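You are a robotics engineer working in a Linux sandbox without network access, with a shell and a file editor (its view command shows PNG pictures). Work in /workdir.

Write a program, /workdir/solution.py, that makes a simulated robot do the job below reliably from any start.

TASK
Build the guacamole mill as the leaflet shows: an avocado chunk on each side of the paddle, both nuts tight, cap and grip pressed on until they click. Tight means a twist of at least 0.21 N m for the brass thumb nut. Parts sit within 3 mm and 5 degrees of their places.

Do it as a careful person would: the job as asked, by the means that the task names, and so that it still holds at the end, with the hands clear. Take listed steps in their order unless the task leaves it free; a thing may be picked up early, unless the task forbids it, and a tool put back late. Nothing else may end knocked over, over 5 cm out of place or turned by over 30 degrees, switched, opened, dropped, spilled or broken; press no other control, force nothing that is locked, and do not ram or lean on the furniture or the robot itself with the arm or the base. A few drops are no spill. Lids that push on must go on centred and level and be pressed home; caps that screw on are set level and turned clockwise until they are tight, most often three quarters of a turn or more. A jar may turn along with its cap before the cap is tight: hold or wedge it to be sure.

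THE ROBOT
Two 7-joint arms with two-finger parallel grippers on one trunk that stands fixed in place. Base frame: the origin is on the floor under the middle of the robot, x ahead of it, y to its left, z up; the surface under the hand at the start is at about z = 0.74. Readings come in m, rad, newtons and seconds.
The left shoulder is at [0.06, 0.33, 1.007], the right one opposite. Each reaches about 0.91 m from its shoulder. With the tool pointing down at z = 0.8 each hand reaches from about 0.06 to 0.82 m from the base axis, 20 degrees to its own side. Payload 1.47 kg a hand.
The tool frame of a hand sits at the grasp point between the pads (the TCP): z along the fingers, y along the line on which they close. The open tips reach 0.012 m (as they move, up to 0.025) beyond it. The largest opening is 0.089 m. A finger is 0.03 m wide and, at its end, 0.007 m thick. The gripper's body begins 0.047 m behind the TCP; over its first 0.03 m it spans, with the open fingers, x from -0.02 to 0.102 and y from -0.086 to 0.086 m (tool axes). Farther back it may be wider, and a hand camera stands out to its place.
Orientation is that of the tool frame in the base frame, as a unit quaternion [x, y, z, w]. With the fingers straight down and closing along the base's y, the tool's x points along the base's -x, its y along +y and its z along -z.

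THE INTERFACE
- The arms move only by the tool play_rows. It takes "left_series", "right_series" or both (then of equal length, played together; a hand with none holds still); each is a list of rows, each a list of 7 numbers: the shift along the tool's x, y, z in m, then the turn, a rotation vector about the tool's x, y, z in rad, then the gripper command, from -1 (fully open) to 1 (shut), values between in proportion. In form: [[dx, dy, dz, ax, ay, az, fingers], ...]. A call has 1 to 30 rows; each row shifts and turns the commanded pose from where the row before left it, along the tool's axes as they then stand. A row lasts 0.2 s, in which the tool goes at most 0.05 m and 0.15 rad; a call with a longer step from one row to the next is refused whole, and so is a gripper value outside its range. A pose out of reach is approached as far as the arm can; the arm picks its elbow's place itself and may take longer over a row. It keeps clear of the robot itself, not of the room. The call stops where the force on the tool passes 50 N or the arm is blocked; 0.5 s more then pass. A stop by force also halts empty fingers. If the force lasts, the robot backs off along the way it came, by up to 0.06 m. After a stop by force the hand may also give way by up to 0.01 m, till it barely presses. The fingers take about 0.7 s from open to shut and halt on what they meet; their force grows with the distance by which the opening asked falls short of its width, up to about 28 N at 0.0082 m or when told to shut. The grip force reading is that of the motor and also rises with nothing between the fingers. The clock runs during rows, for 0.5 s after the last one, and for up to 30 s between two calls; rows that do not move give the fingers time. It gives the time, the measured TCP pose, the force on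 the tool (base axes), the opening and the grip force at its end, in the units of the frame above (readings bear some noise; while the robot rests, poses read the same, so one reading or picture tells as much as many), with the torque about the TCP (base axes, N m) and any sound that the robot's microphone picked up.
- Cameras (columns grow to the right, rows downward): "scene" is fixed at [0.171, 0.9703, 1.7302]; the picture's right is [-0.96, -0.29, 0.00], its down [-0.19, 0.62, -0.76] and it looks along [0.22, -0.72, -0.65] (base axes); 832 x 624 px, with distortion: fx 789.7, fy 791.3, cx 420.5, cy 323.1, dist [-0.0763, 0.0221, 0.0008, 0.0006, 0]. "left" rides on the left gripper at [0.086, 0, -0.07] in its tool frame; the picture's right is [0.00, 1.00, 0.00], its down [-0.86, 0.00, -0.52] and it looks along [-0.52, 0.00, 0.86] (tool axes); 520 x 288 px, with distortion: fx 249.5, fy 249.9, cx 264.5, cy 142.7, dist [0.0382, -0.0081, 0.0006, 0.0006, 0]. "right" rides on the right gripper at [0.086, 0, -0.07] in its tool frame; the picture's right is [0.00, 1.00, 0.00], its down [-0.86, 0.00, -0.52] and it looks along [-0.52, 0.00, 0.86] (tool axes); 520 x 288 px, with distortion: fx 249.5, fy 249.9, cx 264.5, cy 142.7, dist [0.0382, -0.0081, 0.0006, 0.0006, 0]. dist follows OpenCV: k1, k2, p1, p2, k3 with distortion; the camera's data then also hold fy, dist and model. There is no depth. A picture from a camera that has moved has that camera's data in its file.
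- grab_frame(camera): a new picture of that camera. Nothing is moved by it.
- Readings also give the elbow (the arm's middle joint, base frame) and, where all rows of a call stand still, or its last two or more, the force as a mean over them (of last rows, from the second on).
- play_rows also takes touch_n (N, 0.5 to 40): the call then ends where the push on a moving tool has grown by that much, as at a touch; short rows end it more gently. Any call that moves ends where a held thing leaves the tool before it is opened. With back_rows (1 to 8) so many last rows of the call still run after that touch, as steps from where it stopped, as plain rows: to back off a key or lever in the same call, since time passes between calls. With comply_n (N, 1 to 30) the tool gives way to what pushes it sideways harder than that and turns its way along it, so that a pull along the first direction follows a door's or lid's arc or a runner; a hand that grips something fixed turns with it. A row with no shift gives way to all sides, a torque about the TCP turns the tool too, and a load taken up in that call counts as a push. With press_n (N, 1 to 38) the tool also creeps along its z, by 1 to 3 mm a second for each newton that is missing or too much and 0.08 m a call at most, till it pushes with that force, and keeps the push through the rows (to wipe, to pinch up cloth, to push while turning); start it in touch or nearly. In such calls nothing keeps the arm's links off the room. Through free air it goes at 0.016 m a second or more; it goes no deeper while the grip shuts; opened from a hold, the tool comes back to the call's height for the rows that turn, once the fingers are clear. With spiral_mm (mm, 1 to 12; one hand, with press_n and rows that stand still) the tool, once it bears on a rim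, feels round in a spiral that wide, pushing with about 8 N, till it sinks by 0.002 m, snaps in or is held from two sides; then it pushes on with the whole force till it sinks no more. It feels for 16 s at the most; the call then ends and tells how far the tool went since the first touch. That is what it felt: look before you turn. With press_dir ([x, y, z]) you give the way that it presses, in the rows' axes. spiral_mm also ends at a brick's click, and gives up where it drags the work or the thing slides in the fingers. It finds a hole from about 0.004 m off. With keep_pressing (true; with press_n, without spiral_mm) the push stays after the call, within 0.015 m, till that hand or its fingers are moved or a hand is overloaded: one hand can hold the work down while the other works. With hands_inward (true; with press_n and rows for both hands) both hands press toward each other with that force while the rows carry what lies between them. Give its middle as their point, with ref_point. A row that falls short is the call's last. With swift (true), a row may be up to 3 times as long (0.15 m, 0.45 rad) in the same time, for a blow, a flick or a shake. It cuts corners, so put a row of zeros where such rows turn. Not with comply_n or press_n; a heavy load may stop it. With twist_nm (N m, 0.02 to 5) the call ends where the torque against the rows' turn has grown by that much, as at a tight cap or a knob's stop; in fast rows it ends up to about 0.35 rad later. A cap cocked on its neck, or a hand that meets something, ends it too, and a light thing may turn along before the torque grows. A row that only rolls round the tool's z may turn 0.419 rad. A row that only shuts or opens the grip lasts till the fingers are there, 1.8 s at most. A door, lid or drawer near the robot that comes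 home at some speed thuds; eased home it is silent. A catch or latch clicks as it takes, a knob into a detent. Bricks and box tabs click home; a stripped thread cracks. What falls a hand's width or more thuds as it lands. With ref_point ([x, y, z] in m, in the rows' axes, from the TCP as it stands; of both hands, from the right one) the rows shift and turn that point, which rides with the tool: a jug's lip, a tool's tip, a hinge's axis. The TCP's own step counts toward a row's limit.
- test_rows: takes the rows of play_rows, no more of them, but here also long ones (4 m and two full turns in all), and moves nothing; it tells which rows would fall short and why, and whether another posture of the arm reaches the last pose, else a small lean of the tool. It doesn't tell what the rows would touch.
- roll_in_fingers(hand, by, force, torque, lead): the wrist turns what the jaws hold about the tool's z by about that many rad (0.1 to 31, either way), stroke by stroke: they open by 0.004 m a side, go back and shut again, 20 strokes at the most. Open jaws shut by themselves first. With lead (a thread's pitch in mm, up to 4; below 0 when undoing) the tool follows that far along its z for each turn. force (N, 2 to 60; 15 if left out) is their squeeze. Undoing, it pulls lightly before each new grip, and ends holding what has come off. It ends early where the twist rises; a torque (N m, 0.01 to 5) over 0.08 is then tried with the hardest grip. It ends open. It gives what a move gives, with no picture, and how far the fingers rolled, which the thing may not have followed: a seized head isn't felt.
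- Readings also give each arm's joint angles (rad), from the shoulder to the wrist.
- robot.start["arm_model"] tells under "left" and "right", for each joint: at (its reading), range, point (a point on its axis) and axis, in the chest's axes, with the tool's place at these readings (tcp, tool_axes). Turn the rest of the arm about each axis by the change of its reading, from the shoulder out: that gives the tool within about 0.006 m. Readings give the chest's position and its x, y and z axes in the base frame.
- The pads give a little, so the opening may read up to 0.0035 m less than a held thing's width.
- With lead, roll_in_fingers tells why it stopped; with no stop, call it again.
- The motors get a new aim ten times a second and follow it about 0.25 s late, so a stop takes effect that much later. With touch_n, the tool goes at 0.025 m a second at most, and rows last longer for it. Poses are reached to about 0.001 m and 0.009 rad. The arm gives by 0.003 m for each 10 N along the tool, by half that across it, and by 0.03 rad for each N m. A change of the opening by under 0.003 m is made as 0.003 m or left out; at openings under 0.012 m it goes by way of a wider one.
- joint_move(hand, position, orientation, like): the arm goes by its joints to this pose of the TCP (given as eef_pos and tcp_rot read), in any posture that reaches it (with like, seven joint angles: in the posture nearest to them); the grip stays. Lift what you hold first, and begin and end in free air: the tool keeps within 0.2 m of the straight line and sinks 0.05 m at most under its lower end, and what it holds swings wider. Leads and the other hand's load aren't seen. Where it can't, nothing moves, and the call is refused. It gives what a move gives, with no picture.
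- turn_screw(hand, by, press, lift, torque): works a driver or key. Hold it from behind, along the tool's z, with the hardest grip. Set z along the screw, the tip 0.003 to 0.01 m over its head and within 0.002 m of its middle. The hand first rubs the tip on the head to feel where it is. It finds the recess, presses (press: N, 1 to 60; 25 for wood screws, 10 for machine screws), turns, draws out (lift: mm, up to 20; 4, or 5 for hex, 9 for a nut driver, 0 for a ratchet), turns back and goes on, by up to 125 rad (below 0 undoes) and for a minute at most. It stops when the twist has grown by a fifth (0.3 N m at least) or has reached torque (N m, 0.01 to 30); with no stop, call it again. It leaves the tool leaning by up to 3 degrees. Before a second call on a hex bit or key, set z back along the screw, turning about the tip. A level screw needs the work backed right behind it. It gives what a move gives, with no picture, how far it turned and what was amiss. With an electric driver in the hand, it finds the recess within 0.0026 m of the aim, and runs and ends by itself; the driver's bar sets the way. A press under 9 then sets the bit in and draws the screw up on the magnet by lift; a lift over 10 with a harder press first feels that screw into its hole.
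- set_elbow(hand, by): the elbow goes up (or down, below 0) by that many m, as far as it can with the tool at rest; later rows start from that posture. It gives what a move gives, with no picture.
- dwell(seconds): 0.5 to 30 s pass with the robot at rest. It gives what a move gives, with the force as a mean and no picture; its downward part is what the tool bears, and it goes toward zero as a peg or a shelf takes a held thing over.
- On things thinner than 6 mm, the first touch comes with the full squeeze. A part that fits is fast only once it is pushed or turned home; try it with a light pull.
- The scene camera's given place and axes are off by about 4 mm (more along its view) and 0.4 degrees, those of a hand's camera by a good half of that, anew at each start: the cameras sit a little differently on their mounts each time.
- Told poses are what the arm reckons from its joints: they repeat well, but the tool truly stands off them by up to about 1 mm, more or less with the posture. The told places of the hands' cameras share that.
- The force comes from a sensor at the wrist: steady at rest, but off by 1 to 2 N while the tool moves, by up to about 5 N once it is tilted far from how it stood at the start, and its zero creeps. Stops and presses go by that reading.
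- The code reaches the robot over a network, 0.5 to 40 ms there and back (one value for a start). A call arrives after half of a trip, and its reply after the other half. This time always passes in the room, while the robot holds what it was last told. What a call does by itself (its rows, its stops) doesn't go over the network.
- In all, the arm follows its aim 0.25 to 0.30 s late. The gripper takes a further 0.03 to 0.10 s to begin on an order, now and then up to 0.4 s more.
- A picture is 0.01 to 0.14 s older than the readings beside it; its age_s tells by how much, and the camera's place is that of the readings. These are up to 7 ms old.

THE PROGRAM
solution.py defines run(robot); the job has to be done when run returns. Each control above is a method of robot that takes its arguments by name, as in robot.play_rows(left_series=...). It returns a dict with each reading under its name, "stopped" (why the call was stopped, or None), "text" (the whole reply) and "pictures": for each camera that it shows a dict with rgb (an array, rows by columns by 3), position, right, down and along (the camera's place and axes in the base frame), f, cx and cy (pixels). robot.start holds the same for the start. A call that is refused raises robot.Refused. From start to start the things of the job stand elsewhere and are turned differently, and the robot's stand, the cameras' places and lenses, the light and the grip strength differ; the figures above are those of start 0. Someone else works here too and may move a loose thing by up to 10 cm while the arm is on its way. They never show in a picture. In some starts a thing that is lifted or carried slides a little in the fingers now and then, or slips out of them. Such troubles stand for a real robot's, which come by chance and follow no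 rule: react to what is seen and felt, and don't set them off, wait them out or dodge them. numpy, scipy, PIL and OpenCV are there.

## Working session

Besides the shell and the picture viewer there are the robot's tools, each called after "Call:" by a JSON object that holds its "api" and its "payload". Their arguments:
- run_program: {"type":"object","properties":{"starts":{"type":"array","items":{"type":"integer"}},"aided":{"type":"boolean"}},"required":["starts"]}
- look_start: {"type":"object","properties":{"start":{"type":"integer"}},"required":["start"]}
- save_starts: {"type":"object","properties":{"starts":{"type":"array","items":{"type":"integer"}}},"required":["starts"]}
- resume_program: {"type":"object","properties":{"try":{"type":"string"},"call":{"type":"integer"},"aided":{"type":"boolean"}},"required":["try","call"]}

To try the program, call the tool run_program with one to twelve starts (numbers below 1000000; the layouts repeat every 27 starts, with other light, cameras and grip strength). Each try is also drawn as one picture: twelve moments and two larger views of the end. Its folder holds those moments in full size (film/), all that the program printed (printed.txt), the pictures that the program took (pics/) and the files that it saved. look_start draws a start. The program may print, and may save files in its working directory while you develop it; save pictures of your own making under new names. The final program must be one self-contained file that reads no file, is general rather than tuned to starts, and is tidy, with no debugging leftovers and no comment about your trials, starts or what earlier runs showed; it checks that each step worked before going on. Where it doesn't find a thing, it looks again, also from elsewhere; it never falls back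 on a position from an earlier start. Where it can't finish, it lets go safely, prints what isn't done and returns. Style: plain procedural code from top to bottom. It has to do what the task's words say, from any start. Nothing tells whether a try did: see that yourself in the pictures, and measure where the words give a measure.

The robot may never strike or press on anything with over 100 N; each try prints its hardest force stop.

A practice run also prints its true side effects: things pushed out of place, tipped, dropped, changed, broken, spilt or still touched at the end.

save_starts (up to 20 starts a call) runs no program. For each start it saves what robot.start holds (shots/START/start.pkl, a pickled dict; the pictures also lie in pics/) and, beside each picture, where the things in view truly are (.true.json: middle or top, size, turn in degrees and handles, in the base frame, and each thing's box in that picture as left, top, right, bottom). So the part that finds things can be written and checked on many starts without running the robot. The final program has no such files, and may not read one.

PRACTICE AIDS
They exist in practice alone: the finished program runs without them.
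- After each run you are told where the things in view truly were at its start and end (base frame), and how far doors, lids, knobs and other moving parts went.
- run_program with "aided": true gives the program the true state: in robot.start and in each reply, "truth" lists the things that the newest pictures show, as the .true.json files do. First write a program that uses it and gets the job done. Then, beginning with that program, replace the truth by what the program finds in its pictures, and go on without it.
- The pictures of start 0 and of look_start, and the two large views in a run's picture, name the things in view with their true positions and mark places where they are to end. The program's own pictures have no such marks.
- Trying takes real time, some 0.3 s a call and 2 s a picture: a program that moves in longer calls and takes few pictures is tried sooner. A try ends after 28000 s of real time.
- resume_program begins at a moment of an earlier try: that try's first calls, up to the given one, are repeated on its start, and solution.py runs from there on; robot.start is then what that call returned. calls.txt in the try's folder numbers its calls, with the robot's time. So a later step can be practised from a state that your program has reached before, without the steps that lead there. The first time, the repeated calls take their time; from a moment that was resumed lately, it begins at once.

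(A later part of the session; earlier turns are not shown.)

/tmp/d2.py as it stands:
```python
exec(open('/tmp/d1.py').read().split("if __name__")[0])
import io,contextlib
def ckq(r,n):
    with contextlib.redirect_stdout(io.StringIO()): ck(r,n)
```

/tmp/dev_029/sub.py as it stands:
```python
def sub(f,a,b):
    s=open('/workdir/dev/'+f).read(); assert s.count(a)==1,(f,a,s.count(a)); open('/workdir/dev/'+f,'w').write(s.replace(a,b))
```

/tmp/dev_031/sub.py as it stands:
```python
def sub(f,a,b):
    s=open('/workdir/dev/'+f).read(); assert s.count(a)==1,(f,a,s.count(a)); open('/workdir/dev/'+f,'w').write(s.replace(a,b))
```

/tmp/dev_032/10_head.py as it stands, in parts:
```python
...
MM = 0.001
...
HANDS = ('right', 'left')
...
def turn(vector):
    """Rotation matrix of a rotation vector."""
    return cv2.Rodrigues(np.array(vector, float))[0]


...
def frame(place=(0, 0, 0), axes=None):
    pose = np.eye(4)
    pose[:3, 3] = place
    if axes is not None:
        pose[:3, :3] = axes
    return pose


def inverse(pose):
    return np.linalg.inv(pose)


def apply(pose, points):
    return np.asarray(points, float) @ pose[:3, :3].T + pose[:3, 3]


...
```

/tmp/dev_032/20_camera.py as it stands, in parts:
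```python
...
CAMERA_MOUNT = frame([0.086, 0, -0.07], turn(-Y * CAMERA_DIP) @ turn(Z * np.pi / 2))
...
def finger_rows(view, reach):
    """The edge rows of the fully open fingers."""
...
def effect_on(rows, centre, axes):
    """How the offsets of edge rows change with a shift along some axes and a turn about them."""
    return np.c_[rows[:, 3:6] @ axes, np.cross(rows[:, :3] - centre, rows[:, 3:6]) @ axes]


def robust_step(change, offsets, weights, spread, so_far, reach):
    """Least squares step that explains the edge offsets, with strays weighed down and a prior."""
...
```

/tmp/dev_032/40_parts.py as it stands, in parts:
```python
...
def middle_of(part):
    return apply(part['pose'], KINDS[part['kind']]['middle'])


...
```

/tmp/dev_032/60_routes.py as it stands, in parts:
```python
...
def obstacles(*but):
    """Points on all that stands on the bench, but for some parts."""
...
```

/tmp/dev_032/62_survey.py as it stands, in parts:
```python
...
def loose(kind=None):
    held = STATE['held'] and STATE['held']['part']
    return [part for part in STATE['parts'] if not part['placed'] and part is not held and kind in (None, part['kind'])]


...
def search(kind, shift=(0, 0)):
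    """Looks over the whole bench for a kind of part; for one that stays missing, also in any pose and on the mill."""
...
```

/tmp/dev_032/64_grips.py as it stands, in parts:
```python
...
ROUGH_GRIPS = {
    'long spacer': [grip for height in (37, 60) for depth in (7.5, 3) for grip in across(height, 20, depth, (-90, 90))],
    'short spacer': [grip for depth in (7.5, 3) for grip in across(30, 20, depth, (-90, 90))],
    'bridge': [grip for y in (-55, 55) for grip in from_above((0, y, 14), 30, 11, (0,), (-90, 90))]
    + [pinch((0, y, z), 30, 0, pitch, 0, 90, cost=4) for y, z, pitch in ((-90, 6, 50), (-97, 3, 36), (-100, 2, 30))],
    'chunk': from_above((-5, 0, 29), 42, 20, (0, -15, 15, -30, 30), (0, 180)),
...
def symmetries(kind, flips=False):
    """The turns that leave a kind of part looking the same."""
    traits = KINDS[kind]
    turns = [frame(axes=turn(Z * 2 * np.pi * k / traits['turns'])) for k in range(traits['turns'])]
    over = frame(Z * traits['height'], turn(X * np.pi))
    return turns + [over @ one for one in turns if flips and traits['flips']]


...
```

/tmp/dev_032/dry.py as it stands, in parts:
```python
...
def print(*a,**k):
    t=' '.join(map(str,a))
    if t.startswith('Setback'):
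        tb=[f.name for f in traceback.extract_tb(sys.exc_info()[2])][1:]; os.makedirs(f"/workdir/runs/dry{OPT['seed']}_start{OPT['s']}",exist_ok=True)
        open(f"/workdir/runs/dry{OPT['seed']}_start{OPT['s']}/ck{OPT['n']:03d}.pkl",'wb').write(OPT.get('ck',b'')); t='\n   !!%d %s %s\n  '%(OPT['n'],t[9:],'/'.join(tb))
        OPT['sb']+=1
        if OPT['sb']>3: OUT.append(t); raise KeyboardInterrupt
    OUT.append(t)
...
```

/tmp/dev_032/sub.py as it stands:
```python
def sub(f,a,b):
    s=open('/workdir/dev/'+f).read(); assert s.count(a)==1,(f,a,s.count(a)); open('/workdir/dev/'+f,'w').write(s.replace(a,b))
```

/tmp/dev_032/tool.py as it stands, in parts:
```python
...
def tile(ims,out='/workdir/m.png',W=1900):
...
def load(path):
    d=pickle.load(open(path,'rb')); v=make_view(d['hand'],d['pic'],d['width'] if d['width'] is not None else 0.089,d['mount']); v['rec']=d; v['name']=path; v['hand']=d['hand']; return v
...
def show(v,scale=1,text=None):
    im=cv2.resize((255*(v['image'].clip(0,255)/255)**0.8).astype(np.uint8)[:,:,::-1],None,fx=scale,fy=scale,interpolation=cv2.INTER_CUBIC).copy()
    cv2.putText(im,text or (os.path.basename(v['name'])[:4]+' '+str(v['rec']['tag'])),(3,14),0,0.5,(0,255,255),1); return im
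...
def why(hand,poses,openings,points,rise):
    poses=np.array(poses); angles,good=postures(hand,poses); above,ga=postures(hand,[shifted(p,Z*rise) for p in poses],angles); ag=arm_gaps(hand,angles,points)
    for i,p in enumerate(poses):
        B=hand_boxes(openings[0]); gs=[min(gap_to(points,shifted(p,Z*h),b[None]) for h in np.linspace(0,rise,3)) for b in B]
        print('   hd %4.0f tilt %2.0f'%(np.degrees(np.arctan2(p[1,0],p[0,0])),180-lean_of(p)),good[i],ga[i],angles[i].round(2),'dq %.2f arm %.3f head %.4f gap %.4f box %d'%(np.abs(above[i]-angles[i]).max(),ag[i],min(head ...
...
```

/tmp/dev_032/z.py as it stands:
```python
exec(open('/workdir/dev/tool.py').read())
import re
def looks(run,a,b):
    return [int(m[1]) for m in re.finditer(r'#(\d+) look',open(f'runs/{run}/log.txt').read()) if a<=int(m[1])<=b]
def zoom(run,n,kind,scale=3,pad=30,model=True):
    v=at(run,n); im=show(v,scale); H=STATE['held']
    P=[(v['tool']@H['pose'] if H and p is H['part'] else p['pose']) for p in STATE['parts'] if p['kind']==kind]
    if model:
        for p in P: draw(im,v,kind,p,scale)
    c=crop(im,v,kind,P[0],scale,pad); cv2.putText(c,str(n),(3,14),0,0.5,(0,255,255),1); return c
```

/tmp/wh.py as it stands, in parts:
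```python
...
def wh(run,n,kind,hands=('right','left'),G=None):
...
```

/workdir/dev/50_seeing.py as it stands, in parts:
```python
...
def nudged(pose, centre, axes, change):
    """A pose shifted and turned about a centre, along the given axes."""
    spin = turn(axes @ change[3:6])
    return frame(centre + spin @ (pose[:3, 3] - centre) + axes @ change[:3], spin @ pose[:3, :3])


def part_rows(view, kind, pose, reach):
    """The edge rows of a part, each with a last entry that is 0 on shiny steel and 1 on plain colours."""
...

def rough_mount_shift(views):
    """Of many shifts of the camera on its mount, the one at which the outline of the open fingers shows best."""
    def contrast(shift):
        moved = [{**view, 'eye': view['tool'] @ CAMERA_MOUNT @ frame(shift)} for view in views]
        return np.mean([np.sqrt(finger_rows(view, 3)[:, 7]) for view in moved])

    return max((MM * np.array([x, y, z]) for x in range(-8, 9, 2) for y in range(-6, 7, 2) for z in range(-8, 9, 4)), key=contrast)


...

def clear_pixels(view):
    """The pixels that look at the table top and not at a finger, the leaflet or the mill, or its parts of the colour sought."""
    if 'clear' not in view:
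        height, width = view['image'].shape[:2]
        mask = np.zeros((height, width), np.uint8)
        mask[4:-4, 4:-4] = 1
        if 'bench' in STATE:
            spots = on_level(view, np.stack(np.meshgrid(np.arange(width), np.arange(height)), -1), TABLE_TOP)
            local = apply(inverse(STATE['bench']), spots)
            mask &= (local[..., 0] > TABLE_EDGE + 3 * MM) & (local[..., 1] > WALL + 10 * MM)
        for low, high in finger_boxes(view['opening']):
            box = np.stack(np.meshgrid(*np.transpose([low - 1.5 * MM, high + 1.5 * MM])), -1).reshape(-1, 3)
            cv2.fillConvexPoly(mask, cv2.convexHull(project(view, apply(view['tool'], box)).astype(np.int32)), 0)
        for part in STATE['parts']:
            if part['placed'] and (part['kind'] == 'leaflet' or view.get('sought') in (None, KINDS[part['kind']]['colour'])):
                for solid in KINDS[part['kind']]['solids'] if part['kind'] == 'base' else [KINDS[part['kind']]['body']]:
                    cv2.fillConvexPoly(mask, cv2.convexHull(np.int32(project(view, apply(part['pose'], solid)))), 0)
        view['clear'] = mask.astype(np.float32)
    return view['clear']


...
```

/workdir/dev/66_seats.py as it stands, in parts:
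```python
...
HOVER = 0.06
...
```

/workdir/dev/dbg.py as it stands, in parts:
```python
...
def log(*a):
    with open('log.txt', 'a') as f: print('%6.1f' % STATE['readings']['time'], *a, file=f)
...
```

```bash
cd /workdir; sed -i 's/\bover(seat/on_way_in(seat/g' dev/70_steps.py; grep -n "on_way_in" dev/70_steps.py
cat > /tmp/e2.py <<'E'
exec(open('/workdir/dev/sub.py').read())
s=open('/workdir/dev/50_seeing.py').read()
a=s.index('def rough_mount_shift'); b=s.index('def clear_pixels')
s=s[:a]+'''def finger_match(views, mount):
    """How well the outline of the open fingers shows in some pictures, if the camera has a mount."""
    rows = np.vstack([finger_rows({**view, 'eye': view['tool'] @ mount}, 3) for view in views])
    return np.mean(np.sqrt(rows[:, 7]) * np.exp(-(rows[:, 6] / 1.5) ** 2))


def fit_mount(views, parts, shift, reaches):
    """The camera's mount, from a first guess at its shift, by where the open fingers and some level parts show."""
    spread = np.r_[1.1 * MM, 1.1 * MM, 2.5 * MM, [0.0035] * 3, 0.3, np.tile([0.004, 0.004, 0.03, 0.4], len(parts))]
    error = np.r_[shift, np.zeros(len(spread) - 3)]
    for reach in reaches:
        effects, offsets, weights = [], [], []
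        for view in views:
            view = {**view, 'eye': view['tool'] @ CAMERA_MOUNT @ frame(error[:3], turn(error[3:6]))}
            found = [(finger_rows(view, reach), 6, None)]
            for index, part in enumerate(parts if reach < 5 else ()):
                x, y, spin = error[7 + 4 * index:10 + 4 * index]
                pose = nudged(part['pose'], middle_of(part), np.eye(3), [x, y, 0, 0, 0, spin])
                found.append((part_rows(view, part['kind'], pose, reach), 10 + 4 * index, middle_of(part)))
            for rows, column, centre in found:
                effect = np.zeros((len(rows), len(error)))
                effect[:, :6], effect[:, column] = -effect_on(rows, view['eye'][:3, 3], view['eye'][:3, :3]), 1
                if centre is not None:
                    effect[:, column - 3:column] = effect_on(rows, centre, np.eye(3))[:, [0, 1, 5]]
                effects.append(effect)
                offsets.append(rows[:, 6] - error[column])
                weights.append((rows[:, 7] > 0.2) / len(views) if centre is None else 0.04 * rows[:, 7] * rows[:, 8])
        error += robust_step(np.vstack(effects), np.hstack(offsets), np.hstack(weights), spread, error, reach)[0]
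    return CAMERA_MOUNT @ frame(error[:3], turn(error[3:6]))


def calibrate(views, parts=()):
    """The camera's true mount on the tool: the best fit from several first guesses. The pictures are corrected by it."""
    guesses = MM * np.array([[0, 0, 0], [4, 0, 0], [-4, 0, 0], [0, 3, 0], [0, -3, 0]])
    rough = max((fit_mount(views, (), shift, (14, 8, 4, 3)) for shift in guesses), key=lambda mount: finger_match(views, mount))
    mount = fit_mount(views, parts, (inverse(CAMERA_MOUNT) @ rough)[:3, 3], (6, 4, 3, 3))
    for view in views:
        view['eye'] = view['tool'] @ mount
    return mount


'''+s[b:]
open('/workdir/dev/50_seeing.py','w').write(s)
E
python3 /tmp/e2.py; grep -n "reach in" /tmp/dev_032/50_seeing.py; sed -n 60,108p dev/50_seeing.py
cat > /tmp/a.py <<'E'
exec(open('/workdir/dev/z.py').read())
import glob,time
old={}; exec(open('/tmp/dev_032/50_seeing.py').read().split('def calibrate')[1].split('def clear_pixels')[0].join(['def calibrate_old','']),globals())
def at_tcp(m): return apply(inverse(m),[[0,0,0.01]])[0]*1000
files=sorted(glob.glob('runs/03[012]_*/log.txt')+glob.glob('runs/029_*/log.txt'))
for f in files[int(sys.argv[1])::2]:
    run=f.split('/')[1]; m=re.search(r'checkpoint (\d+)',open(f).read()); s=run
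    if not m: continue
    W=[load(f'runs/{run}/v{n:03d}.pkl') for n in looks(run,0,int(m[1]))]
    for h in HANDS:
        V=[v for v in W if v['hand']==h][:5]
        if not V: continue
        t=time.time(); a=calibrate(V); t=time.time()-t; b=calibrate_old(V); e=inverse(CAMERA_MOUNT)@a
        one=[np.linalg.norm((at_tcp(calibrate([v]))-at_tcp(a))[:2]) for v in V[:2]]
        s+=' | %s %s diff %.1f one %.1f m %.2f %.2f'%(h[0],(e[:3,3]*1000).round(1),np.linalg.norm((at_tcp(a)-at_tcp(b))[:2]),max(one),finger_match(V,a),finger_match(V,b))
    print(s,'%.1fs'%t,flush=True)
E
(OMP_NUM_THREADS=1 python3 /tmp/a.py 0 > /tmp/a0.txt 2>&1 & OMP_NUM_THREADS=1 python3 /tmp/a.py 1 > /tmp/a1.txt 2>&1; wait); cat /tmp/a0.txt /tmp/a1.txt | sed 's/  */ /g'
```

```text
253:def on_way_in(seat, height):
346:        go(hand, on_way_in(seat, height + rest) @ inverse(held_pose()) @ STATE['aim'][hand], stride=0.002)
369:    go(hand, *[tool_for(on_way_in(seat, top + height)) for height in (0.016, 0.01)], stride=0.004, touch_n=8)
108:    for reach in reaches:
136:    for reach in (14, 8, 4, 3, 3):
    normals = (np.roll(ring, -1, 0) - ring)[:, ::-1] * [1, -1]
    normals /= np.linalg.norm(normals, axis=1)[:, None] + 1e-9
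    return ((ring * normals).sum(1) - pixels @ normals.T).min(1)


def contours(view, kind, pose):
    """The visible stretches of a part's edges: (colour, spots, pixels, normals away from the colour) for each."""
    edges = KINDS[kind]['edges']
    lines = [outline(view, apply(pose, piece['points'])) for piece in edges]
    found = []
    for piece, (spots, pixels, normals, _) in zip(edges, lines):
        seen = visible(view, spots)
        for ring in view.get('hidden', ()):
            seen &= depth_in(ring, pixels) < -2
        if np.ptp(piece['points'][:, 2]) == 0:
            seen &= unit(view['eye'][:3, 3] - spots[0]) @ pose[:3, 2] * (1 if piece['points'][0, 2] else -1) > 0.3
        if piece['within'] is not None:
            seen &= depth_in(outline(view, apply(pose, piece['within']))[3], pixels) > 2
        for other, line in zip(edges, lines):
            if other is not piece and other['colour'] == piece['colour'] and np.ptp(other['points'][:, 2]) > 0:
                seen &= piece['inward'] | (depth_in(line[3], pixels) < -1)
        if seen.any():
            found.append((piece['colour'], spots[seen], pixels[seen], normals[seen] * (-1 if piece['inward'] else 1)))
    return found


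def nudged(pose, centre, axes, change):
    """A pose shifted and turned about a centre, along the given axes."""
    spin = turn(axes @ change[3:6])
    return frame(centre + spin @ (pose[:3, 3] - centre) + axes @ change[:3], spin @ pose[:3, :3])


def part_rows(view, kind, pose, reach):
    """The edge rows of a part, each with a last entry that is 0 on shiny steel and 1 on plain colours."""
    rows = [np.c_[edge_rows(view, *line, reach, likeness(view, colour)), np.full(len(line[0]), colour != 'steel')]
            for colour, *line in contours(view, kind, pose)]
    rows = np.vstack(rows or [np.zeros((0, 9))])
    rows[:, 7] = ramp(rows[:, 7], 0.05, 0.4)
    return rows


def fit(kind, pose, views, shift, tip, axes=np.eye(3), centre=None, reaches=(8, 4, 2)):
    """Lays a part's outline on the edges in some pictures, with the doubt about its place (mm) and turn (degrees).

    Returns the pose, and the share of its visible outline that lies on edges of its colour."""
    spread = np.r_[np.multiply(shift, MM), np.radians(tip), 0.4] + 1e-6
    centre = apply(pose, KINDS[kind]['middle']) if centre is None else centre
    change, share = np.zeros(7), 0.0
    for reach in reaches:
029_start56 | r [-0.1 -0.9 -0.3] diff 0.0 one 1.3 m 0.73 0.73 | l [-0.8 1.6 -1.6] diff 0.0 one 0.1 m 0.77 0.77 0.4s
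029_start62 | r [-0.4 1.3 -2.9] diff 0.0 one 0.0 m 0.75 0.75 | l [-0.5 0.4 3.4] diff 0.0 one 0.9 m 0.63 0.63 0.2s
029_start69 | r [-0.6 0.1 0.7] diff 0.0 one 3.4 m 0.78 0.78 | l [-0.5 1.2 3.6] diff 0.0 one 0.0 m 0.76 0.76 0.4s
029_start74 | r [-0.5 1. -3. ] diff 0.0 one 0.1 m 0.77 0.77 | l [0.9 1.3 1.2] diff 0.0 one 0.0 m 0.67 0.67 0.2s
029_start76 | r [ 1.6 -0.6 -0.7] diff 0.0 one 0.3 m 0.75 0.74 | l [-0.7 -0.7 1.8] diff 0.0 one 0.2 m 0.65 0.65 0.2s
029_start78 | r [-0.4 1.1 -1.1] diff 0.0 one 1.1 m 0.71 0.71 | l [-1.7 1.5 -0.6] diff 0.0 one 1.9 m 0.56 0.56 0.2s
030_start217 | r [-0.3 -3.5 6.7] diff 0.0 one 0.6 m 0.68 0.68 | l [0.3 0.2 3.4] diff 0.0 one 0.2 m 0.74 0.74 0.2s
030_start222 | r [-0.6 -1.5 3.7] diff 0.0 one 0.1 m 0.84 0.84 | l [-0.9 0.7 -6. ] diff 0.0 one 0.1 m 0.69 0.69 0.2s
030_start225 | r [-0.5 0.8 -1.1] diff 0.0 one 0.2 m 0.75 0.75 | l [-0.1 1.2 -0.6] diff 0.0 one 0.6 m 0.66 0.66 0.2s
030_start229 | r [-1.9 -0.1 0. ] diff 0.0 one 1.0 m 0.75 0.75 | l [0.3 0.5 1.4] diff 0.0 one 0.8 m 0.68 0.68 0.2s
030_start235 | r [ 0.7 -0.2 -1. ] diff 0.0 one 0.1 m 0.76 0.76 | l [ 1.9 -0.1 -5.6] diff 0.0 one 0.1 m 0.74 0.74 0.2s
030_start238 | r [-0.3 -1.2 -4.9] diff 0.0 one 0.1 m 0.72 0.72 | l [-0.1 -1.7 -1.6] diff 0.0 one 0.2 m 0.68 0.68 0.2s
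031_start271 | r [-0.4 -2.3 0.2] diff 0.0 one 0.1 m 0.73 0.73 | l [-0.1 0.4 0.8] diff 0.0 one 0.0 m 0.72 0.72 0.2s
031_start274 | r [-0.9 -2. 3.1] diff 0.0 one 1.6 m 0.76 0.76 | l [-0.8 2.1 -1.2] diff 0.0 one 0.7 m 0.66 0.66 0.2s
031_start277 | r [-0.3 0.4 -2.8] diff 0.0 one 0.1 m 0.76 0.76 | l [ 1.7 1.2 -0.9] diff 0.0 one 0.4 m 0.75 0.75 0.2s
031_start279 | r [ 1.3 0.2 -0.5] diff 0.0 one 0.1 m 0.77 0.77 | l [ 0.2 -0.2 -1.4] diff 0.0 one 0.0 m 0.75 0.75 0.2s
031_start283 | r [ 0.8 0.9 -2.5] diff 0.0 one 2.8 m 0.77 0.77 | l [ 0.3 -0.8 -1.1] diff 0.0 one 1.0 m 0.72 0.72 0.2s
031_start286 | r [-0.4 2.4 2.3] diff 0.0 one 0.1 m 0.74 0.75 | l [ 0.2 -1.4 -4.7] diff 0.0 one 0.1 m 0.71 0.71 0.2s
032_start289 | r [-0.8 -0.3 1. ] diff 0.0 one 0.1 m 0.77 0.77 | l [-0.6 0.9 -1.4] diff 0.0 one 0.0 m 0.70 0.70 0.2s
032_start291 | r [0.5 1.5 1.2] diff 0.0 one 2.9 m 0.72 0.72 | l [ 0.9 1.1 -0.7] diff 0.0 one 1.0 m 0.69 0.68 0.2s
032_start293 | r [-0.6 1.5 -2. ] diff 0.0 one 0.1 m 0.78 0.78 | l [-1.3 0.8 -4.3] diff 0.0 one 1.6 m 0.63 0.63 0.2s
032_start295 | r [-1.7 -0.5 0.7] diff 0.0 one 0.4 m 0.78 0.78 | l [-0.7 -1.6 -1.9] diff 0.0 one 2.2 m 0.71 0.71 0.2s
032_start302 | r [-0.3 0.6 4.8] diff 0.0 one 1.2 m 0.77 0.77 | l [-1.1 0.4 2.5] diff 0.0 one 3.7 m 0.68 0.68 0.2s
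032_start312 | r [1.7 1.2 1.3] diff 0.0 one 3.0 m 0.79 0.79 | l [-0. 1.1 0.7] diff 0.0 one 0.1 m 0.74 0.74 0.2s
029_start58 | r [-0.6 0.7 1.8] diff 0.0 one 2.9 m 0.78 0.78 | l [-0.6 1.7 -1.9] diff 0.0 one 0.8 m 0.62 0.62 0.2s
029_start67 | r [ 0.3 -0.3 -1.5] diff 0.0 one 1.6 m 0.75 0.75 | l [ 0. -0.6 -3. ] diff 0.0 one 1.4 m 0.68 0.68 0.2s
029_start71 | r [-1.8 -1.5 -0.4] diff 0.0 one 0.0 m 0.68 0.68 | l [ 0.5 -0.3 3. ] diff 0.0 one 1.2 m 0.75 0.75 0.2s
029_start75 | r [-0.3 0.9 -0.7] diff 0.0 one 0.8 m 0.74 0.74 | l [-1.3 1.9 1.9] diff 0.0 one 0.1 m 0.66 0.66 0.2s
029_start77 | r [ 0.8 -0.1 4.8] diff 0.0 one 0.7 m 0.75 0.75 | l [-0.3 0.9 2.5] diff 0.0 one 1.2 m 0.71 0.71 0.2s
029_start79 | r [-0.4 -0.2 -2.1] diff 0.0 one 0.1 m 0.80 0.80 | l [-1.1 0.7 -5.2] diff 0.0 one 0.9 m 0.72 0.72 0.2s
030_start220 | r [ 0.8 1.3 -3.6] diff 0.0 one 1.1 m 0.75 0.75 | l [-0.5 0.9 0. ] diff 0.0 one 0.9 m 0.66 0.66 0.2s
030_start223 | r [1. 0.8 5.5] diff 0.0 one 0.3 m 0.75 0.75 | l [-0.3 -5.2 5.9] diff 0.0 one 0.4 m 0.66 0.66 0.2s
030_start226 | r [-0.9 -0.4 5. ] diff 0.0 one 0.1 m 0.77 0.77 | l [-2. -0.8 -7. ] diff 0.0 one 0.1 m 0.72 0.72 0.2s
030_start232 | r [ 0.9 0.6 -3.8] diff 0.0 one 0.0 m 0.75 0.75 | l [0.5 0. 3.5] diff 0.0 one 0.1 m 0.69 0.69 0.2s
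030_start237 | r [ 1.1 1.1 -3.1] diff 0.0 one 3.1 m 0.72 0.71 | l [-0.5 -1.3 3.8] diff 0.0 one 0.8 m 0.63 0.63 0.2s
030_start240 | r [ 1.3 1. -3.8] diff 0.0 one 1.0 m 0.70 0.70 | l [ 0.4 -0.1 5.6] diff 0.0 one 1.0 m 0.64 0.64 0.2s
031_start272 | r [2.1 0.4 0.6] diff 0.0 one 1.2 m 0.71 0.71 | l [-0.2 -0. 3.5] diff 0.0 one 1.0 m 0.67 0.67 0.2s
031_start276 | r [ 0.8 1.7 -0.5] diff 0.0 one 0.1 m 0.84 0.84 | l [-0.6 -1.5 3.4] diff 0.0 one 0.1 m 0.67 0.67 0.2s
031_start278 | r [ 0.2 2.4 -3.8] diff 0.0 one 0.1 m 0.76 0.75 | l [ 1.3 -0.3 1.1] diff 0.0 one 0.2 m 0.74 0.74 0.2s
031_start280 | r [ 0.2 -1.1 -2.9] diff 0.0 one 0.1 m 0.78 0.78 | l [-0.8 -0.1 1. ] diff 0.0 one 0.2 m 0.70 0.70 0.2s
031_start285 | r [ 1.3 -0.6 1.9] diff 0.0 one 3.0 m 0.81 0.81 | l [ 1.3 -0.1 -5.8] diff 0.0 one 0.7 m 0.64 0.64 0.2s
031_start287 | r [ 0.9 0.8 -0.8] diff 0.0 one 0.1 m 0.74 0.74 | l [-1. -0.3 1.6] diff 0.0 one 0.0 m 0.72 0.72 0.2s
032_start290 | r [0.6 0.3 0.4] diff 0.0 one 0.3 m 0.73 0.72 | l [-0.8 -1.2 1.3] diff 0.0 one 0.0 m 0.68 0.68 0.2s
032_start292 | r [-1.4 0.1 2.8] diff 0.0 one 0.1 m 0.73 0.73 | l [-1.2 -0.1 3.2] diff 0.0 one 0.1 m 0.67 0.67 0.2s
032_start294 | r [ 0.2 -0.3 3.2] diff 0.0 one 0.6 m 0.69 0.69 | l [ 2.2 -0.5 1.4] diff 0.0 one 1.3 m 0.66 0.66 0.2s
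032_start300 | r [-0.6 0.5 -1.7] diff 0.0 one 0.1 m 0.76 0.76 | l [2.1 2.3 1. ] diff 0.0 one 0.1 m 0.68 0.69 0.2s
032_start305 | r [ 2.4 -0.8 -2. ] diff 0.3 one 0.4 m 0.37 0.40 | l [-0.6 -0.1 -0.5] diff 0.0 one 0.6 m 0.74 0.74 0.2s
032_start314 | r [ 1.7 -0.5 -5. ] diff 0.0 one 0.1 m 0.72 0.72 | l [-0.2 1.7 1.2] diff 0.0 one 0.6 m 0.75 0.74 0.2s
```

```bash
cd /workdir; cat > /tmp/e2.py <<'E'
exec(open('/workdir/dev/sub.py').read())
s=open('/workdir/dev/50_seeing.py').read()
a=s.index('def calibrate'); b=s.index('def clear_pixels')
s=s[:a]+'''def calibrate(views, parts=()):
    """The camera's true mount on the tool, by which the pictures are corrected. A poor fit is begun anew from other guesses."""
    mount = fit_mount(views, parts, np.zeros(3), (14, 8, 4, 3, 3))
    if finger_match(views, mount) < 0.6:
        others = [fit_mount(views, parts, MM * np.array([x, y, z]), (6, 5, 4, 3, 3))
                  for x in (-6, -3, 0, 3, 6) for y in (-4, 0, 4) for z in (-4, 4)]
        mount = max([mount, *others], key=lambda other: finger_match(views, other) + 0.12 * (other is mount))
    for view in views:
        view['eye'] = view['tool'] @ mount
    return mount


'''+s[b:]
open('/workdir/dev/50_seeing.py','w').write(s)
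E
python3 /tmp/e2.py
(OMP_NUM_THREADS=1 python3 /tmp/a.py 0 > /tmp/a0.txt 2>&1 & OMP_NUM_THREADS=1 python3 /tmp/a.py 1 > /tmp/a1.txt 2>&1; wait); cat /tmp/a0.txt /tmp/a1.txt | sed 's/  */ /g' | grep -E "305|diff [1-9]|diff 0.[1-9]|one [2-9]"
```

```text
031_start274 | r [-0.9 -2. 3.1] diff 0.0 one 3.1 m 0.76 0.76 | l [-0.8 2.1 -1.2] diff 0.0 one 0.7 m 0.66 0.66 0.0s
031_start283 | r [ 0.8 1. -2.5] diff 0.0 one 2.8 m 0.77 0.77 | l [ 0.3 -0.8 -1.1] diff 0.0 one 0.8 m 0.72 0.72 0.0s
032_start291 | r [0.5 1.4 1.3] diff 0.0 one 3.3 m 0.72 0.72 | l [ 0.9 1.1 -0.7] diff 0.0 one 0.7 m 0.68 0.68 0.0s
032_start295 | r [-1.7 -0.5 0.7] diff 0.0 one 0.4 m 0.78 0.78 | l [-0.7 -1.6 -1.9] diff 0.0 one 2.2 m 0.71 0.71 0.0s
032_start312 | r [1.6 1.2 1.3] diff 0.0 one 3.1 m 0.79 0.79 | l [-0. 1.1 0.7] diff 0.0 one 0.1 m 0.74 0.74 0.0s
029_start58 | r [-0.7 0.7 1.8] diff 0.0 one 2.9 m 0.78 0.78 | l [-0.7 1.7 -1.9] diff 0.0 one 0.8 m 0.62 0.62 0.0s
030_start237 | r [ 1.1 1.1 -3.1] diff 0.0 one 2.7 m 0.71 0.71 | l [-0.5 -1.3 3.8] diff 0.0 one 0.8 m 0.63 0.63 0.1s
030_start240 | r [ 1.4 1. -3.8] diff 0.0 one 3.0 m 0.70 0.70 | l [ 0.4 -0.1 5.6] diff 0.0 one 0.7 m 0.64 0.64 0.0s
031_start272 | r [2.1 0.4 0.6] diff 0.0 one 3.1 m 0.71 0.71 | l [-0.2 -0. 3.5] diff 0.0 one 0.7 m 0.67 0.67 0.0s
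032_start305 | r [4.9 0.8 3.3] diff 2.5 one 2.5 m 0.67 0.40 | l [-0.6 -0.1 -0.5] diff 0.0 one 0.5 m 0.74 0.74 0.0s
```

```bash
cd /workdir; cat /tmp/wh.py; grep -n "SETBACK\|way round nut\|=====" runs/032_start302/log.txt | tail -30 | cut -c1-200; python3 - <<'E'
exec(open('/tmp/wh.py').read())
wh('032_start302',652,'nut')
E
```

```text
exec(open('/tmp/d2.py').read())
def wh(run,n,kind,hands=('right','left'),G=None):
  ckq(run,n)
  part=loose(kind)[0]; pts=obstacles(); print(run,'bench',STATE['bench'][:3,3],'part',middle_of(part),'axis',part['pose'][:3,2],'off board',off_board(middle_of(part)),[(p['kind'],middle_of(p).round(3)) for p in loose() if p is not part])
  S=spare_seats(part); print([(tuple(s['pose'][:2,3].round(2).tolist()),round(lean_of(s['pose'])),round(float(s['cost']),1)) for s in S if not s['short']])
  for hand in hands:
   for g in G or GRIPS[kind]+ROUGH_GRIPS[kind]:
    tools=[part['pose']@one@g['pose'] for one in symmetries(kind,True)]; tools=[t for t in tools if t[2,2]<-0.45]
    if not tools: continue
    c=judge(hand,tools,[g['width']+0.006,g['width']],pts,HOVER)
    print(hand,round(g['cost'],1),len(tools),round(c.min(),1),'seat',best_seat(hand,kind,g,S,obstacles(part))[0] if np.isfinite(c.min()) else '',end=' ')
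    best=sorted(tools,key=lambda t:abs(t[2,1]))[:1]; why(hand,best,[g['width']+0.006,g['width']],pts,HOVER)
968:1247.6 ===== nut checkpoint 599 real 93767
979:1256.4 way round nut [ 0.2686 -0.4909  0.7492] 25 [ 0.1396 -0.406   0.9032] -54 None
990:1266.5 way round nut [ 0.2692 -0.4908  0.7496] 27 [ 0.035  -0.4493  0.8927] -91 None
1020:1304.8 ===== nut checkpoint 630 real 93862
1030:1311.2 way round nut [ 0.646  -0.4304  0.7465] 0 [-0.0001 -0.0001  1.    ] 2 None
1045:1324.5 SETBACK the right hand was stopped in row 4 (right hand): the held thing left the tool; the commanded pose is now the measured one 
1058:1333.0 ===== nut checkpoint 652 real 93908
1070:1343.6 way round nut [ 0.6371 -0.3868  0.7467] 180 [-0.0001  0.0001 -1.    ] -57 None
1082:1352.3 way round nut [ 0.6373 -0.3868  0.7467] 180 [ 0.001   0.0001 -1.    ] 6 None
1083:1352.3 SETBACK there is no way to move the nut aside 
1086:1352.3 ===== nut checkpoint 666 real 93950
1098:1361.4 way round nut [ 0.6373 -0.387   0.7467] 180 [ 0.0007  0.     -1.    ] 7 None
1110:1370.8 way round nut [ 0.6372 -0.3868  0.7466] 180 [ 0.002   0.0001 -1.    ] 5 None
1111:1370.8 SETBACK there is no way to move the nut aside 
1114:1370.8 ===== nut checkpoint 680 real 93983
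1126:1379.5 way round nut [ 0.6374 -0.3869  0.7466] 180 [ 0.0018  0.0001 -1.    ] 5 None
1138:1388.8 way round nut [ 0.6371 -0.3868  0.7468] 180 [-0.0016 -0.     -1.    ] 0 None
1139:1388.8 SETBACK there is no way to move the nut aside 
1142:1388.8 ===== nut checkpoint 694 real 94015
1154:1397.8 way round nut [ 0.6373 -0.3868  0.7465] 180 [ 0.0022  0.0001 -1.    ] 2 None
1166:1407.0 way round nut [ 0.6371 -0.3868  0.7465] 180 [ 0.0021  0.0001 -1.    ] 0 None
1167:1407.0 SETBACK there is no way to move the nut aside 
1170:1407.0 ===== nut checkpoint 708 real 94045
1182:1416.1 way round nut [ 0.6373 -0.3867  0.7467] 180 [ 0.0005  0.     -1.    ] 9 None
1194:1425.1 way round nut [ 0.6372 -0.3869  0.7466] 180 [ 0.0014  0.0001 -1.    ] 4 None
1195:1425.1 SETBACK there is no way to move the nut aside 
1198:1425.1 ===== nut checkpoint 722 real 94079
1210:1434.5 way round nut [ 0.6372 -0.387   0.7468] 180 [ 0.0002  0.     -1.    ] 34 None
1222:1444.0 way round nut [ 0.6372 -0.3868  0.7468] 180 [-0.0002  0.     -1.    ] -21 None
1223:1444.0 SETBACK there is no way to move the nut aside 
032_start302 bench [ 0.4671 -0.0505  0.7519] part [ 0.6371 -0.3867  0.7468] axis [-0.0004  0.     -1.    ] off board 0.06502320052176506 [('grip', array([ 0.299, -0.191,  0.765])), ('cap', array([ 0.216, -0.092,  0.749])), ('crank', array([0.274, 0.018, 0.758]))]
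[((0.7, -0.51), 90, 11.8), ((0.64, -0.52), 90, 11.8), ((0.59, -0.56), 90, 12.2), ((0.32, -0.52), 90, 12.3), ((0.26, -0.52), 90, 12.3), ((0.38, -0.54), 90, 12.3)]
right 4 24 inf seat     hd    0 tilt 60 False False [-0.06  1.41  0.    0.47 -0.07  2.23 -0.08] dq 0.08 arm 0.047 head -0.0378 gap 0.0029 box 0
right 4 24 inf seat     hd    0 tilt 60 False False [-0.19  0.82  0.    2.35 -0.19 -1.07 -0.01] dq 0.21 arm -0.038 head 0.0018 gap 0.0000 box 13
right 4 24 inf seat     hd    0 tilt 50 False False [-0.07  1.36  0.    0.49 -0.06  2.11 -0.08] dq 0.08 arm 0.064 head -0.0157 gap 0.0029 box 0
right 4 24 inf seat     hd    0 tilt 50 False False [-0.18  0.68  0.    2.36 -0.21 -0.77  0.03] dq 0.20 arm 0.007 head 0.0018 gap 0.0029 box 0
left 4 24 inf seat     hd    0 tilt 60 False False [0.7  1.36 0.   0.51 0.48 1.86 0.69] dq 0.07 arm -0.042 head -0.0378 gap 0.0029 box 0
left 4 24 inf seat     hd    0 tilt 60 False False [ 1.05  1.43  0.    0.6  -1.18  0.84  1.73] dq 0.08 arm -0.032 head 0.0018 gap 0.0000 box 13
left 4 24 inf seat     hd    0 tilt 50 False False [0.73 1.31 0.   0.57 0.42 1.74 0.7 ] dq 0.05 arm -0.032 head -0.0157 gap 0.0029 box 0
left 4 24 inf seat     hd    0 tilt 50 False False [ 1.03  1.39  0.    0.63 -0.92  0.8   1.53] dq 0.08 arm -0.023 head 0.0018 gap 0.0029 box 0
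```

```bash
cd /workdir; grep -n "def why" -A16 dev/tool.py; python3 - <<'E'
exec(open('/tmp/d2.py').read())
ckq('032_start302',652)
part=loose('nut')[0]; pts=obstacles()
for g in ROUGH_GRIPS['nut'][-4:][2:]:
    tools=[part['pose']@one@g['pose'] for one in symmetries('nut',True)]
    why('right',tools[::2],[g['width']+0.006,g['width']],pts,HOVER)
E
sed -n 1030,1057p runs/032_start302/log.txt | cut -c1-220
```

```text
101:def why(hand,poses,openings,points,rise):
102-    poses=np.array(poses); angles,good=postures(hand,poses); above,ga=postures(hand,[shifted(p,Z*rise) for p in poses],angles); ag=arm_gaps(hand,angles,points)
103-    for i,p in enumerate(poses):
104-        B=hand_boxes(openings[0]); gs=[min(gap_to(points,shifted(p,Z*h),b[None]) for h in np.linspace(0,rise,3)) for b in B]
105-        print('   hd %4.0f tilt %2.0f'%(np.degrees(np.arctan2(p[1,0],p[0,0])),180-lean_of(p)),good[i],ga[i],angles[i].round(2),'dq %.2f arm %.3f head %.4f gap %.4f box %d'%(np.abs(above[i]-angles[i]).max(),ag[i],min(headroom(p[None],hand_boxes(o))[0] for o in openings),min(gs),np.argmin(gs)))
106-def build_to(last):
107-    for kind in PLACES:
108-        if kind==last: return
109-        for n in range(KINDS[kind]['count']):
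110-            L=loose(kind)
111-            if L: STATE['parts']=[p for p in STATE['parts'] if p is not L[0]]
112-            STATE['parts'].append({'kind':kind,'pose':places(kind)[n],'placed':True,'score':1,'place':n})
113-def at(run,n,start=None):
114-    v=load(f'/workdir/runs/{run}/v{n:03d}.pkl'); r=v['rec']
115-    if 'robot' not in STATE: get_ready(Fake(int(run.split('start')[1])%27))
116-    STATE['parts'],STATE['held']=r['parts'],r['held']; STATE['battens']=r.get('battens') or []; STATE['wood'].update(r.get('wood') or {})
117-    STATE['bench']=r['bench'] if r.get('bench') is not None else r['parts'][0]['pose']
   hd    0 tilt 50 False False [-0.07  1.36  0.    0.49 -0.06  2.11 -0.08] dq 0.08 arm 0.064 head -0.0157 gap 0.0029 box 0
   hd  -30 tilt 50 False False [-0.22  1.37  0.    0.5   0.25  2.07  0.32] dq 0.08 arm 0.062 head -0.0157 gap 0.0028 box 1
   hd  -60 tilt 50 False False [-0.35  1.45  0.    0.41  0.56  1.96  0.73] dq 0.09 arm -0.019 head -0.0157 gap 0.0028 box 0
   hd  -90 tilt 50 True True [-0.4   0.92  0.    1.39  0.8   1.36  0.77] dq 0.11 arm -0.019 head -0.0157 gap 0.0028 box 1
   hd -120 tilt 50 True True [-0.37  0.67  0.    1.87  1.22  0.94  0.78] dq 0.13 arm 0.028 head -0.0156 gap 0.0000 box 14
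   hd -150 tilt 50 False False [-0.49  0.81  0.    1.98 -1.34 -0.74 -2.7 ] dq 0.23 arm -0.007 head -0.0276 gap 0.0000 box 14
   hd -180 tilt 50 False False [-0.18  0.68  0.    2.36 -0.21 -0.77 -3.11] dq 0.20 arm 0.007 head -0.0276 gap 0.0000 box 14
   hd  150 tilt 50 False False [ 0.21  0.73  0.    2.21  0.86 -0.73  2.94] dq 0.20 arm -0.003 head -0.0276 gap 0.0028 box 0
   hd  120 tilt 50 False False [ 0.33  0.99  0.    1.54  1.88 -0.91  2.35] dq 0.14 arm -0.055 head -0.0276 gap 0.0000 box 14
   hd   90 tilt 50 True True [ 0.2   0.8   0.    1.61 -0.95  1.18 -0.79] dq 0.12 arm -0.006 head -0.0157 gap 0.0000 box 12
   hd   60 tilt 50 True True [ 0.18  1.15  0.    0.96 -0.63  1.66 -0.73] dq 0.10 arm -0.016 head -0.0157 gap 0.0000 box 12
   hd   30 tilt 50 False False [ 0.08  1.38  0.    0.5  -0.37  2.03 -0.48] dq 0.09 arm -0.015 head -0.0157 gap 0.0028 box 0
   hd    0 tilt 50 False False [-0.18  0.68  0.    2.36 -0.21 -0.77  0.03] dq 0.20 arm 0.007 head 0.0018 gap 0.0029 box 0
   hd  -30 tilt 50 False False [ 0.21  0.73  0.    2.21  0.86 -0.73 -0.2 ] dq 0.20 arm -0.003 head 0.0018 gap 0.0028 box 1
   hd  -60 tilt 50 False False [ 0.33  0.99  0.    1.54  1.88 -0.91 -0.8 ] dq 0.14 arm -0.055 head 0.0018 gap 0.0028 box 0
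   hd  -90 tilt 50 True True [ 0.2   0.8   0.    1.61 -0.95  1.18  2.36] dq 0.12 arm -0.006 head 0.0018 gap 0.0000 box 12
   hd -120 tilt 50 True True [ 0.18  1.15  0.    0.96 -0.63  1.66  2.41] dq 0.10 arm -0.016 head 0.0018 gap 0.0000 box 12
   hd -150 tilt 50 False False [ 0.08  1.53  0.    0.22 -0.39  2.15  2.61] dq 0.09 arm -0.017 head 0.0018 gap 0.0028 box 1
   hd -180 tilt 50 False False [-0.07  1.2   0.    0.78 -0.07  1.92  3.06] dq 0.09 arm 0.071 head 0.0018 gap 0.0029 box 0
   hd  150 tilt 50 False False [-0.22  1.54  0.    0.17  0.27  2.22 -2.78] dq 0.08 arm 0.059 head 0.0018 gap 0.0028 box 0
   hd  120 tilt 50 False False [-0.35  1.45  0.    0.4   0.56  1.96 -2.41] dq 0.08 arm -0.019 head 0.0018 gap 0.0028 box 1
   hd   90 tilt 50 True True [-0.4   0.92  0.    1.39  0.8   1.36 -2.37] dq 0.11 arm -0.019 head 0.0018 gap 0.0028 box 0
   hd   60 tilt 50 False False [-0.5   1.17  0.    1.16 -2.11 -1.1   0.95] dq 0.13 arm -0.084 head 0.0018 gap 0.0028 box 1
   hd   30 tilt 50 False False [-0.49  0.81  0.    1.98 -1.34 -0.74  0.45] dq 0.23 arm -0.007 head 0.0018 gap 0.0028 box 0
1311.2 way round nut [ 0.646  -0.4304  0.7465] 0 [-0.0001 -0.0001  1.    ] 2 None
1311.2 plan right 2.06 0.051000000000000004 tool lean 0
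1311.2 route True 2
1314.0 #635 join r  [ 0.6461 -0.431   0.8263] F [0.2, -0.1, 0.3] T [-0.01, 0.05, -0.02] w 0.0367 0.0  
1314.9 #636 play r  [ 0.6466 -0.4313  0.8267] F [0.2, -0.2, 0.0] T [0.03, 0.05, -0.01] w 0.0508 0.2  
1314.9 #637 look right
1314.9 hover nut 0.84 [0.0002 0.0003 0.0002] 0
1316.0 #638 play r  [ 0.6466 -0.4306  0.8118] F [-0.1, -0.4, 0.7] T [0.06, 0.0, -0.01] w 0.0508 0.0  
1317.9 #639 play r {'touch_n': 4} [ 0.6461 -0.4307  0.7865] F [0.0, -0.5, 0.8] T [0.06, 0.01, -0.01] w 0.0508 0.2  
1319.8 #640 play r {'touch_n': 4} [ 0.6467 -0.431   0.7668] F [-0.3, -0.4, 0.5] T [0.05, -0.02, -0.02] w 0.0508 0.1  
1321.5 #641 play r  [ 0.6465 -0.4309  0.7665] F [0.1, -0.4, 0.3] T [0.04, 0.04, -0.02] w 0.0295 27.8  
1321.5 #642 look right
1321.5 in hand 0.71 [-0.     -0.0001 -0.0008] [ 0.1  0.1 -0. ] [0.54]
1322.9 #643 play r  [ 0.6462 -0.431   0.7786] F [-0.2, -0.2, -0.4] T [0.03, -0.02, -0.02] w 0.0295 28.2  
1324.5 #644 play r  [ 0.647  -0.4307  0.8267] F [-0.1, -0.1, 0.5] T [0.08, 0.01, -0.02] w 0.0 4.3 stopped in row 4 (right hand): the held thing left the tool {'stopped in row 4 (right hand)': 'the held thing left the too
1324.5 SETBACK the right hand was stopped in row 4 (right hand): the held thing left the tool; the commanded pose is now the measured one 
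1324.5 #645 look right
1324.5 #646 look left
1324.5 route True 2
1327.2 #647 join r  [ 0.6105 -0.4302  0.9573] F [-0.2, -0.4, 0.2] T [0.06, -0.03, -0.01] w 0.0 22.5  
1327.2 #648 look right
1327.2 route True 2
1329.6 #649 join r  [ 0.6959 -0.4735  0.9491] F [-0.3, -0.3, 0.3] T [0.04, -0.03, -0.01] w 0.0 22.8  
1329.6 #650 look right
1329.6 route True 2
1333.0 #651 join r  [ 0.6459 -0.3655  0.9495] F [-0.2, -0.6, 0.2] T [0.08, -0.02, -0.01] w 0.0 23.0  
1333.0 #652 look right
1333.0 search round nut [(0.82, array([ 0.6371, -0.3867,  0.7468]), 180, None)]
```

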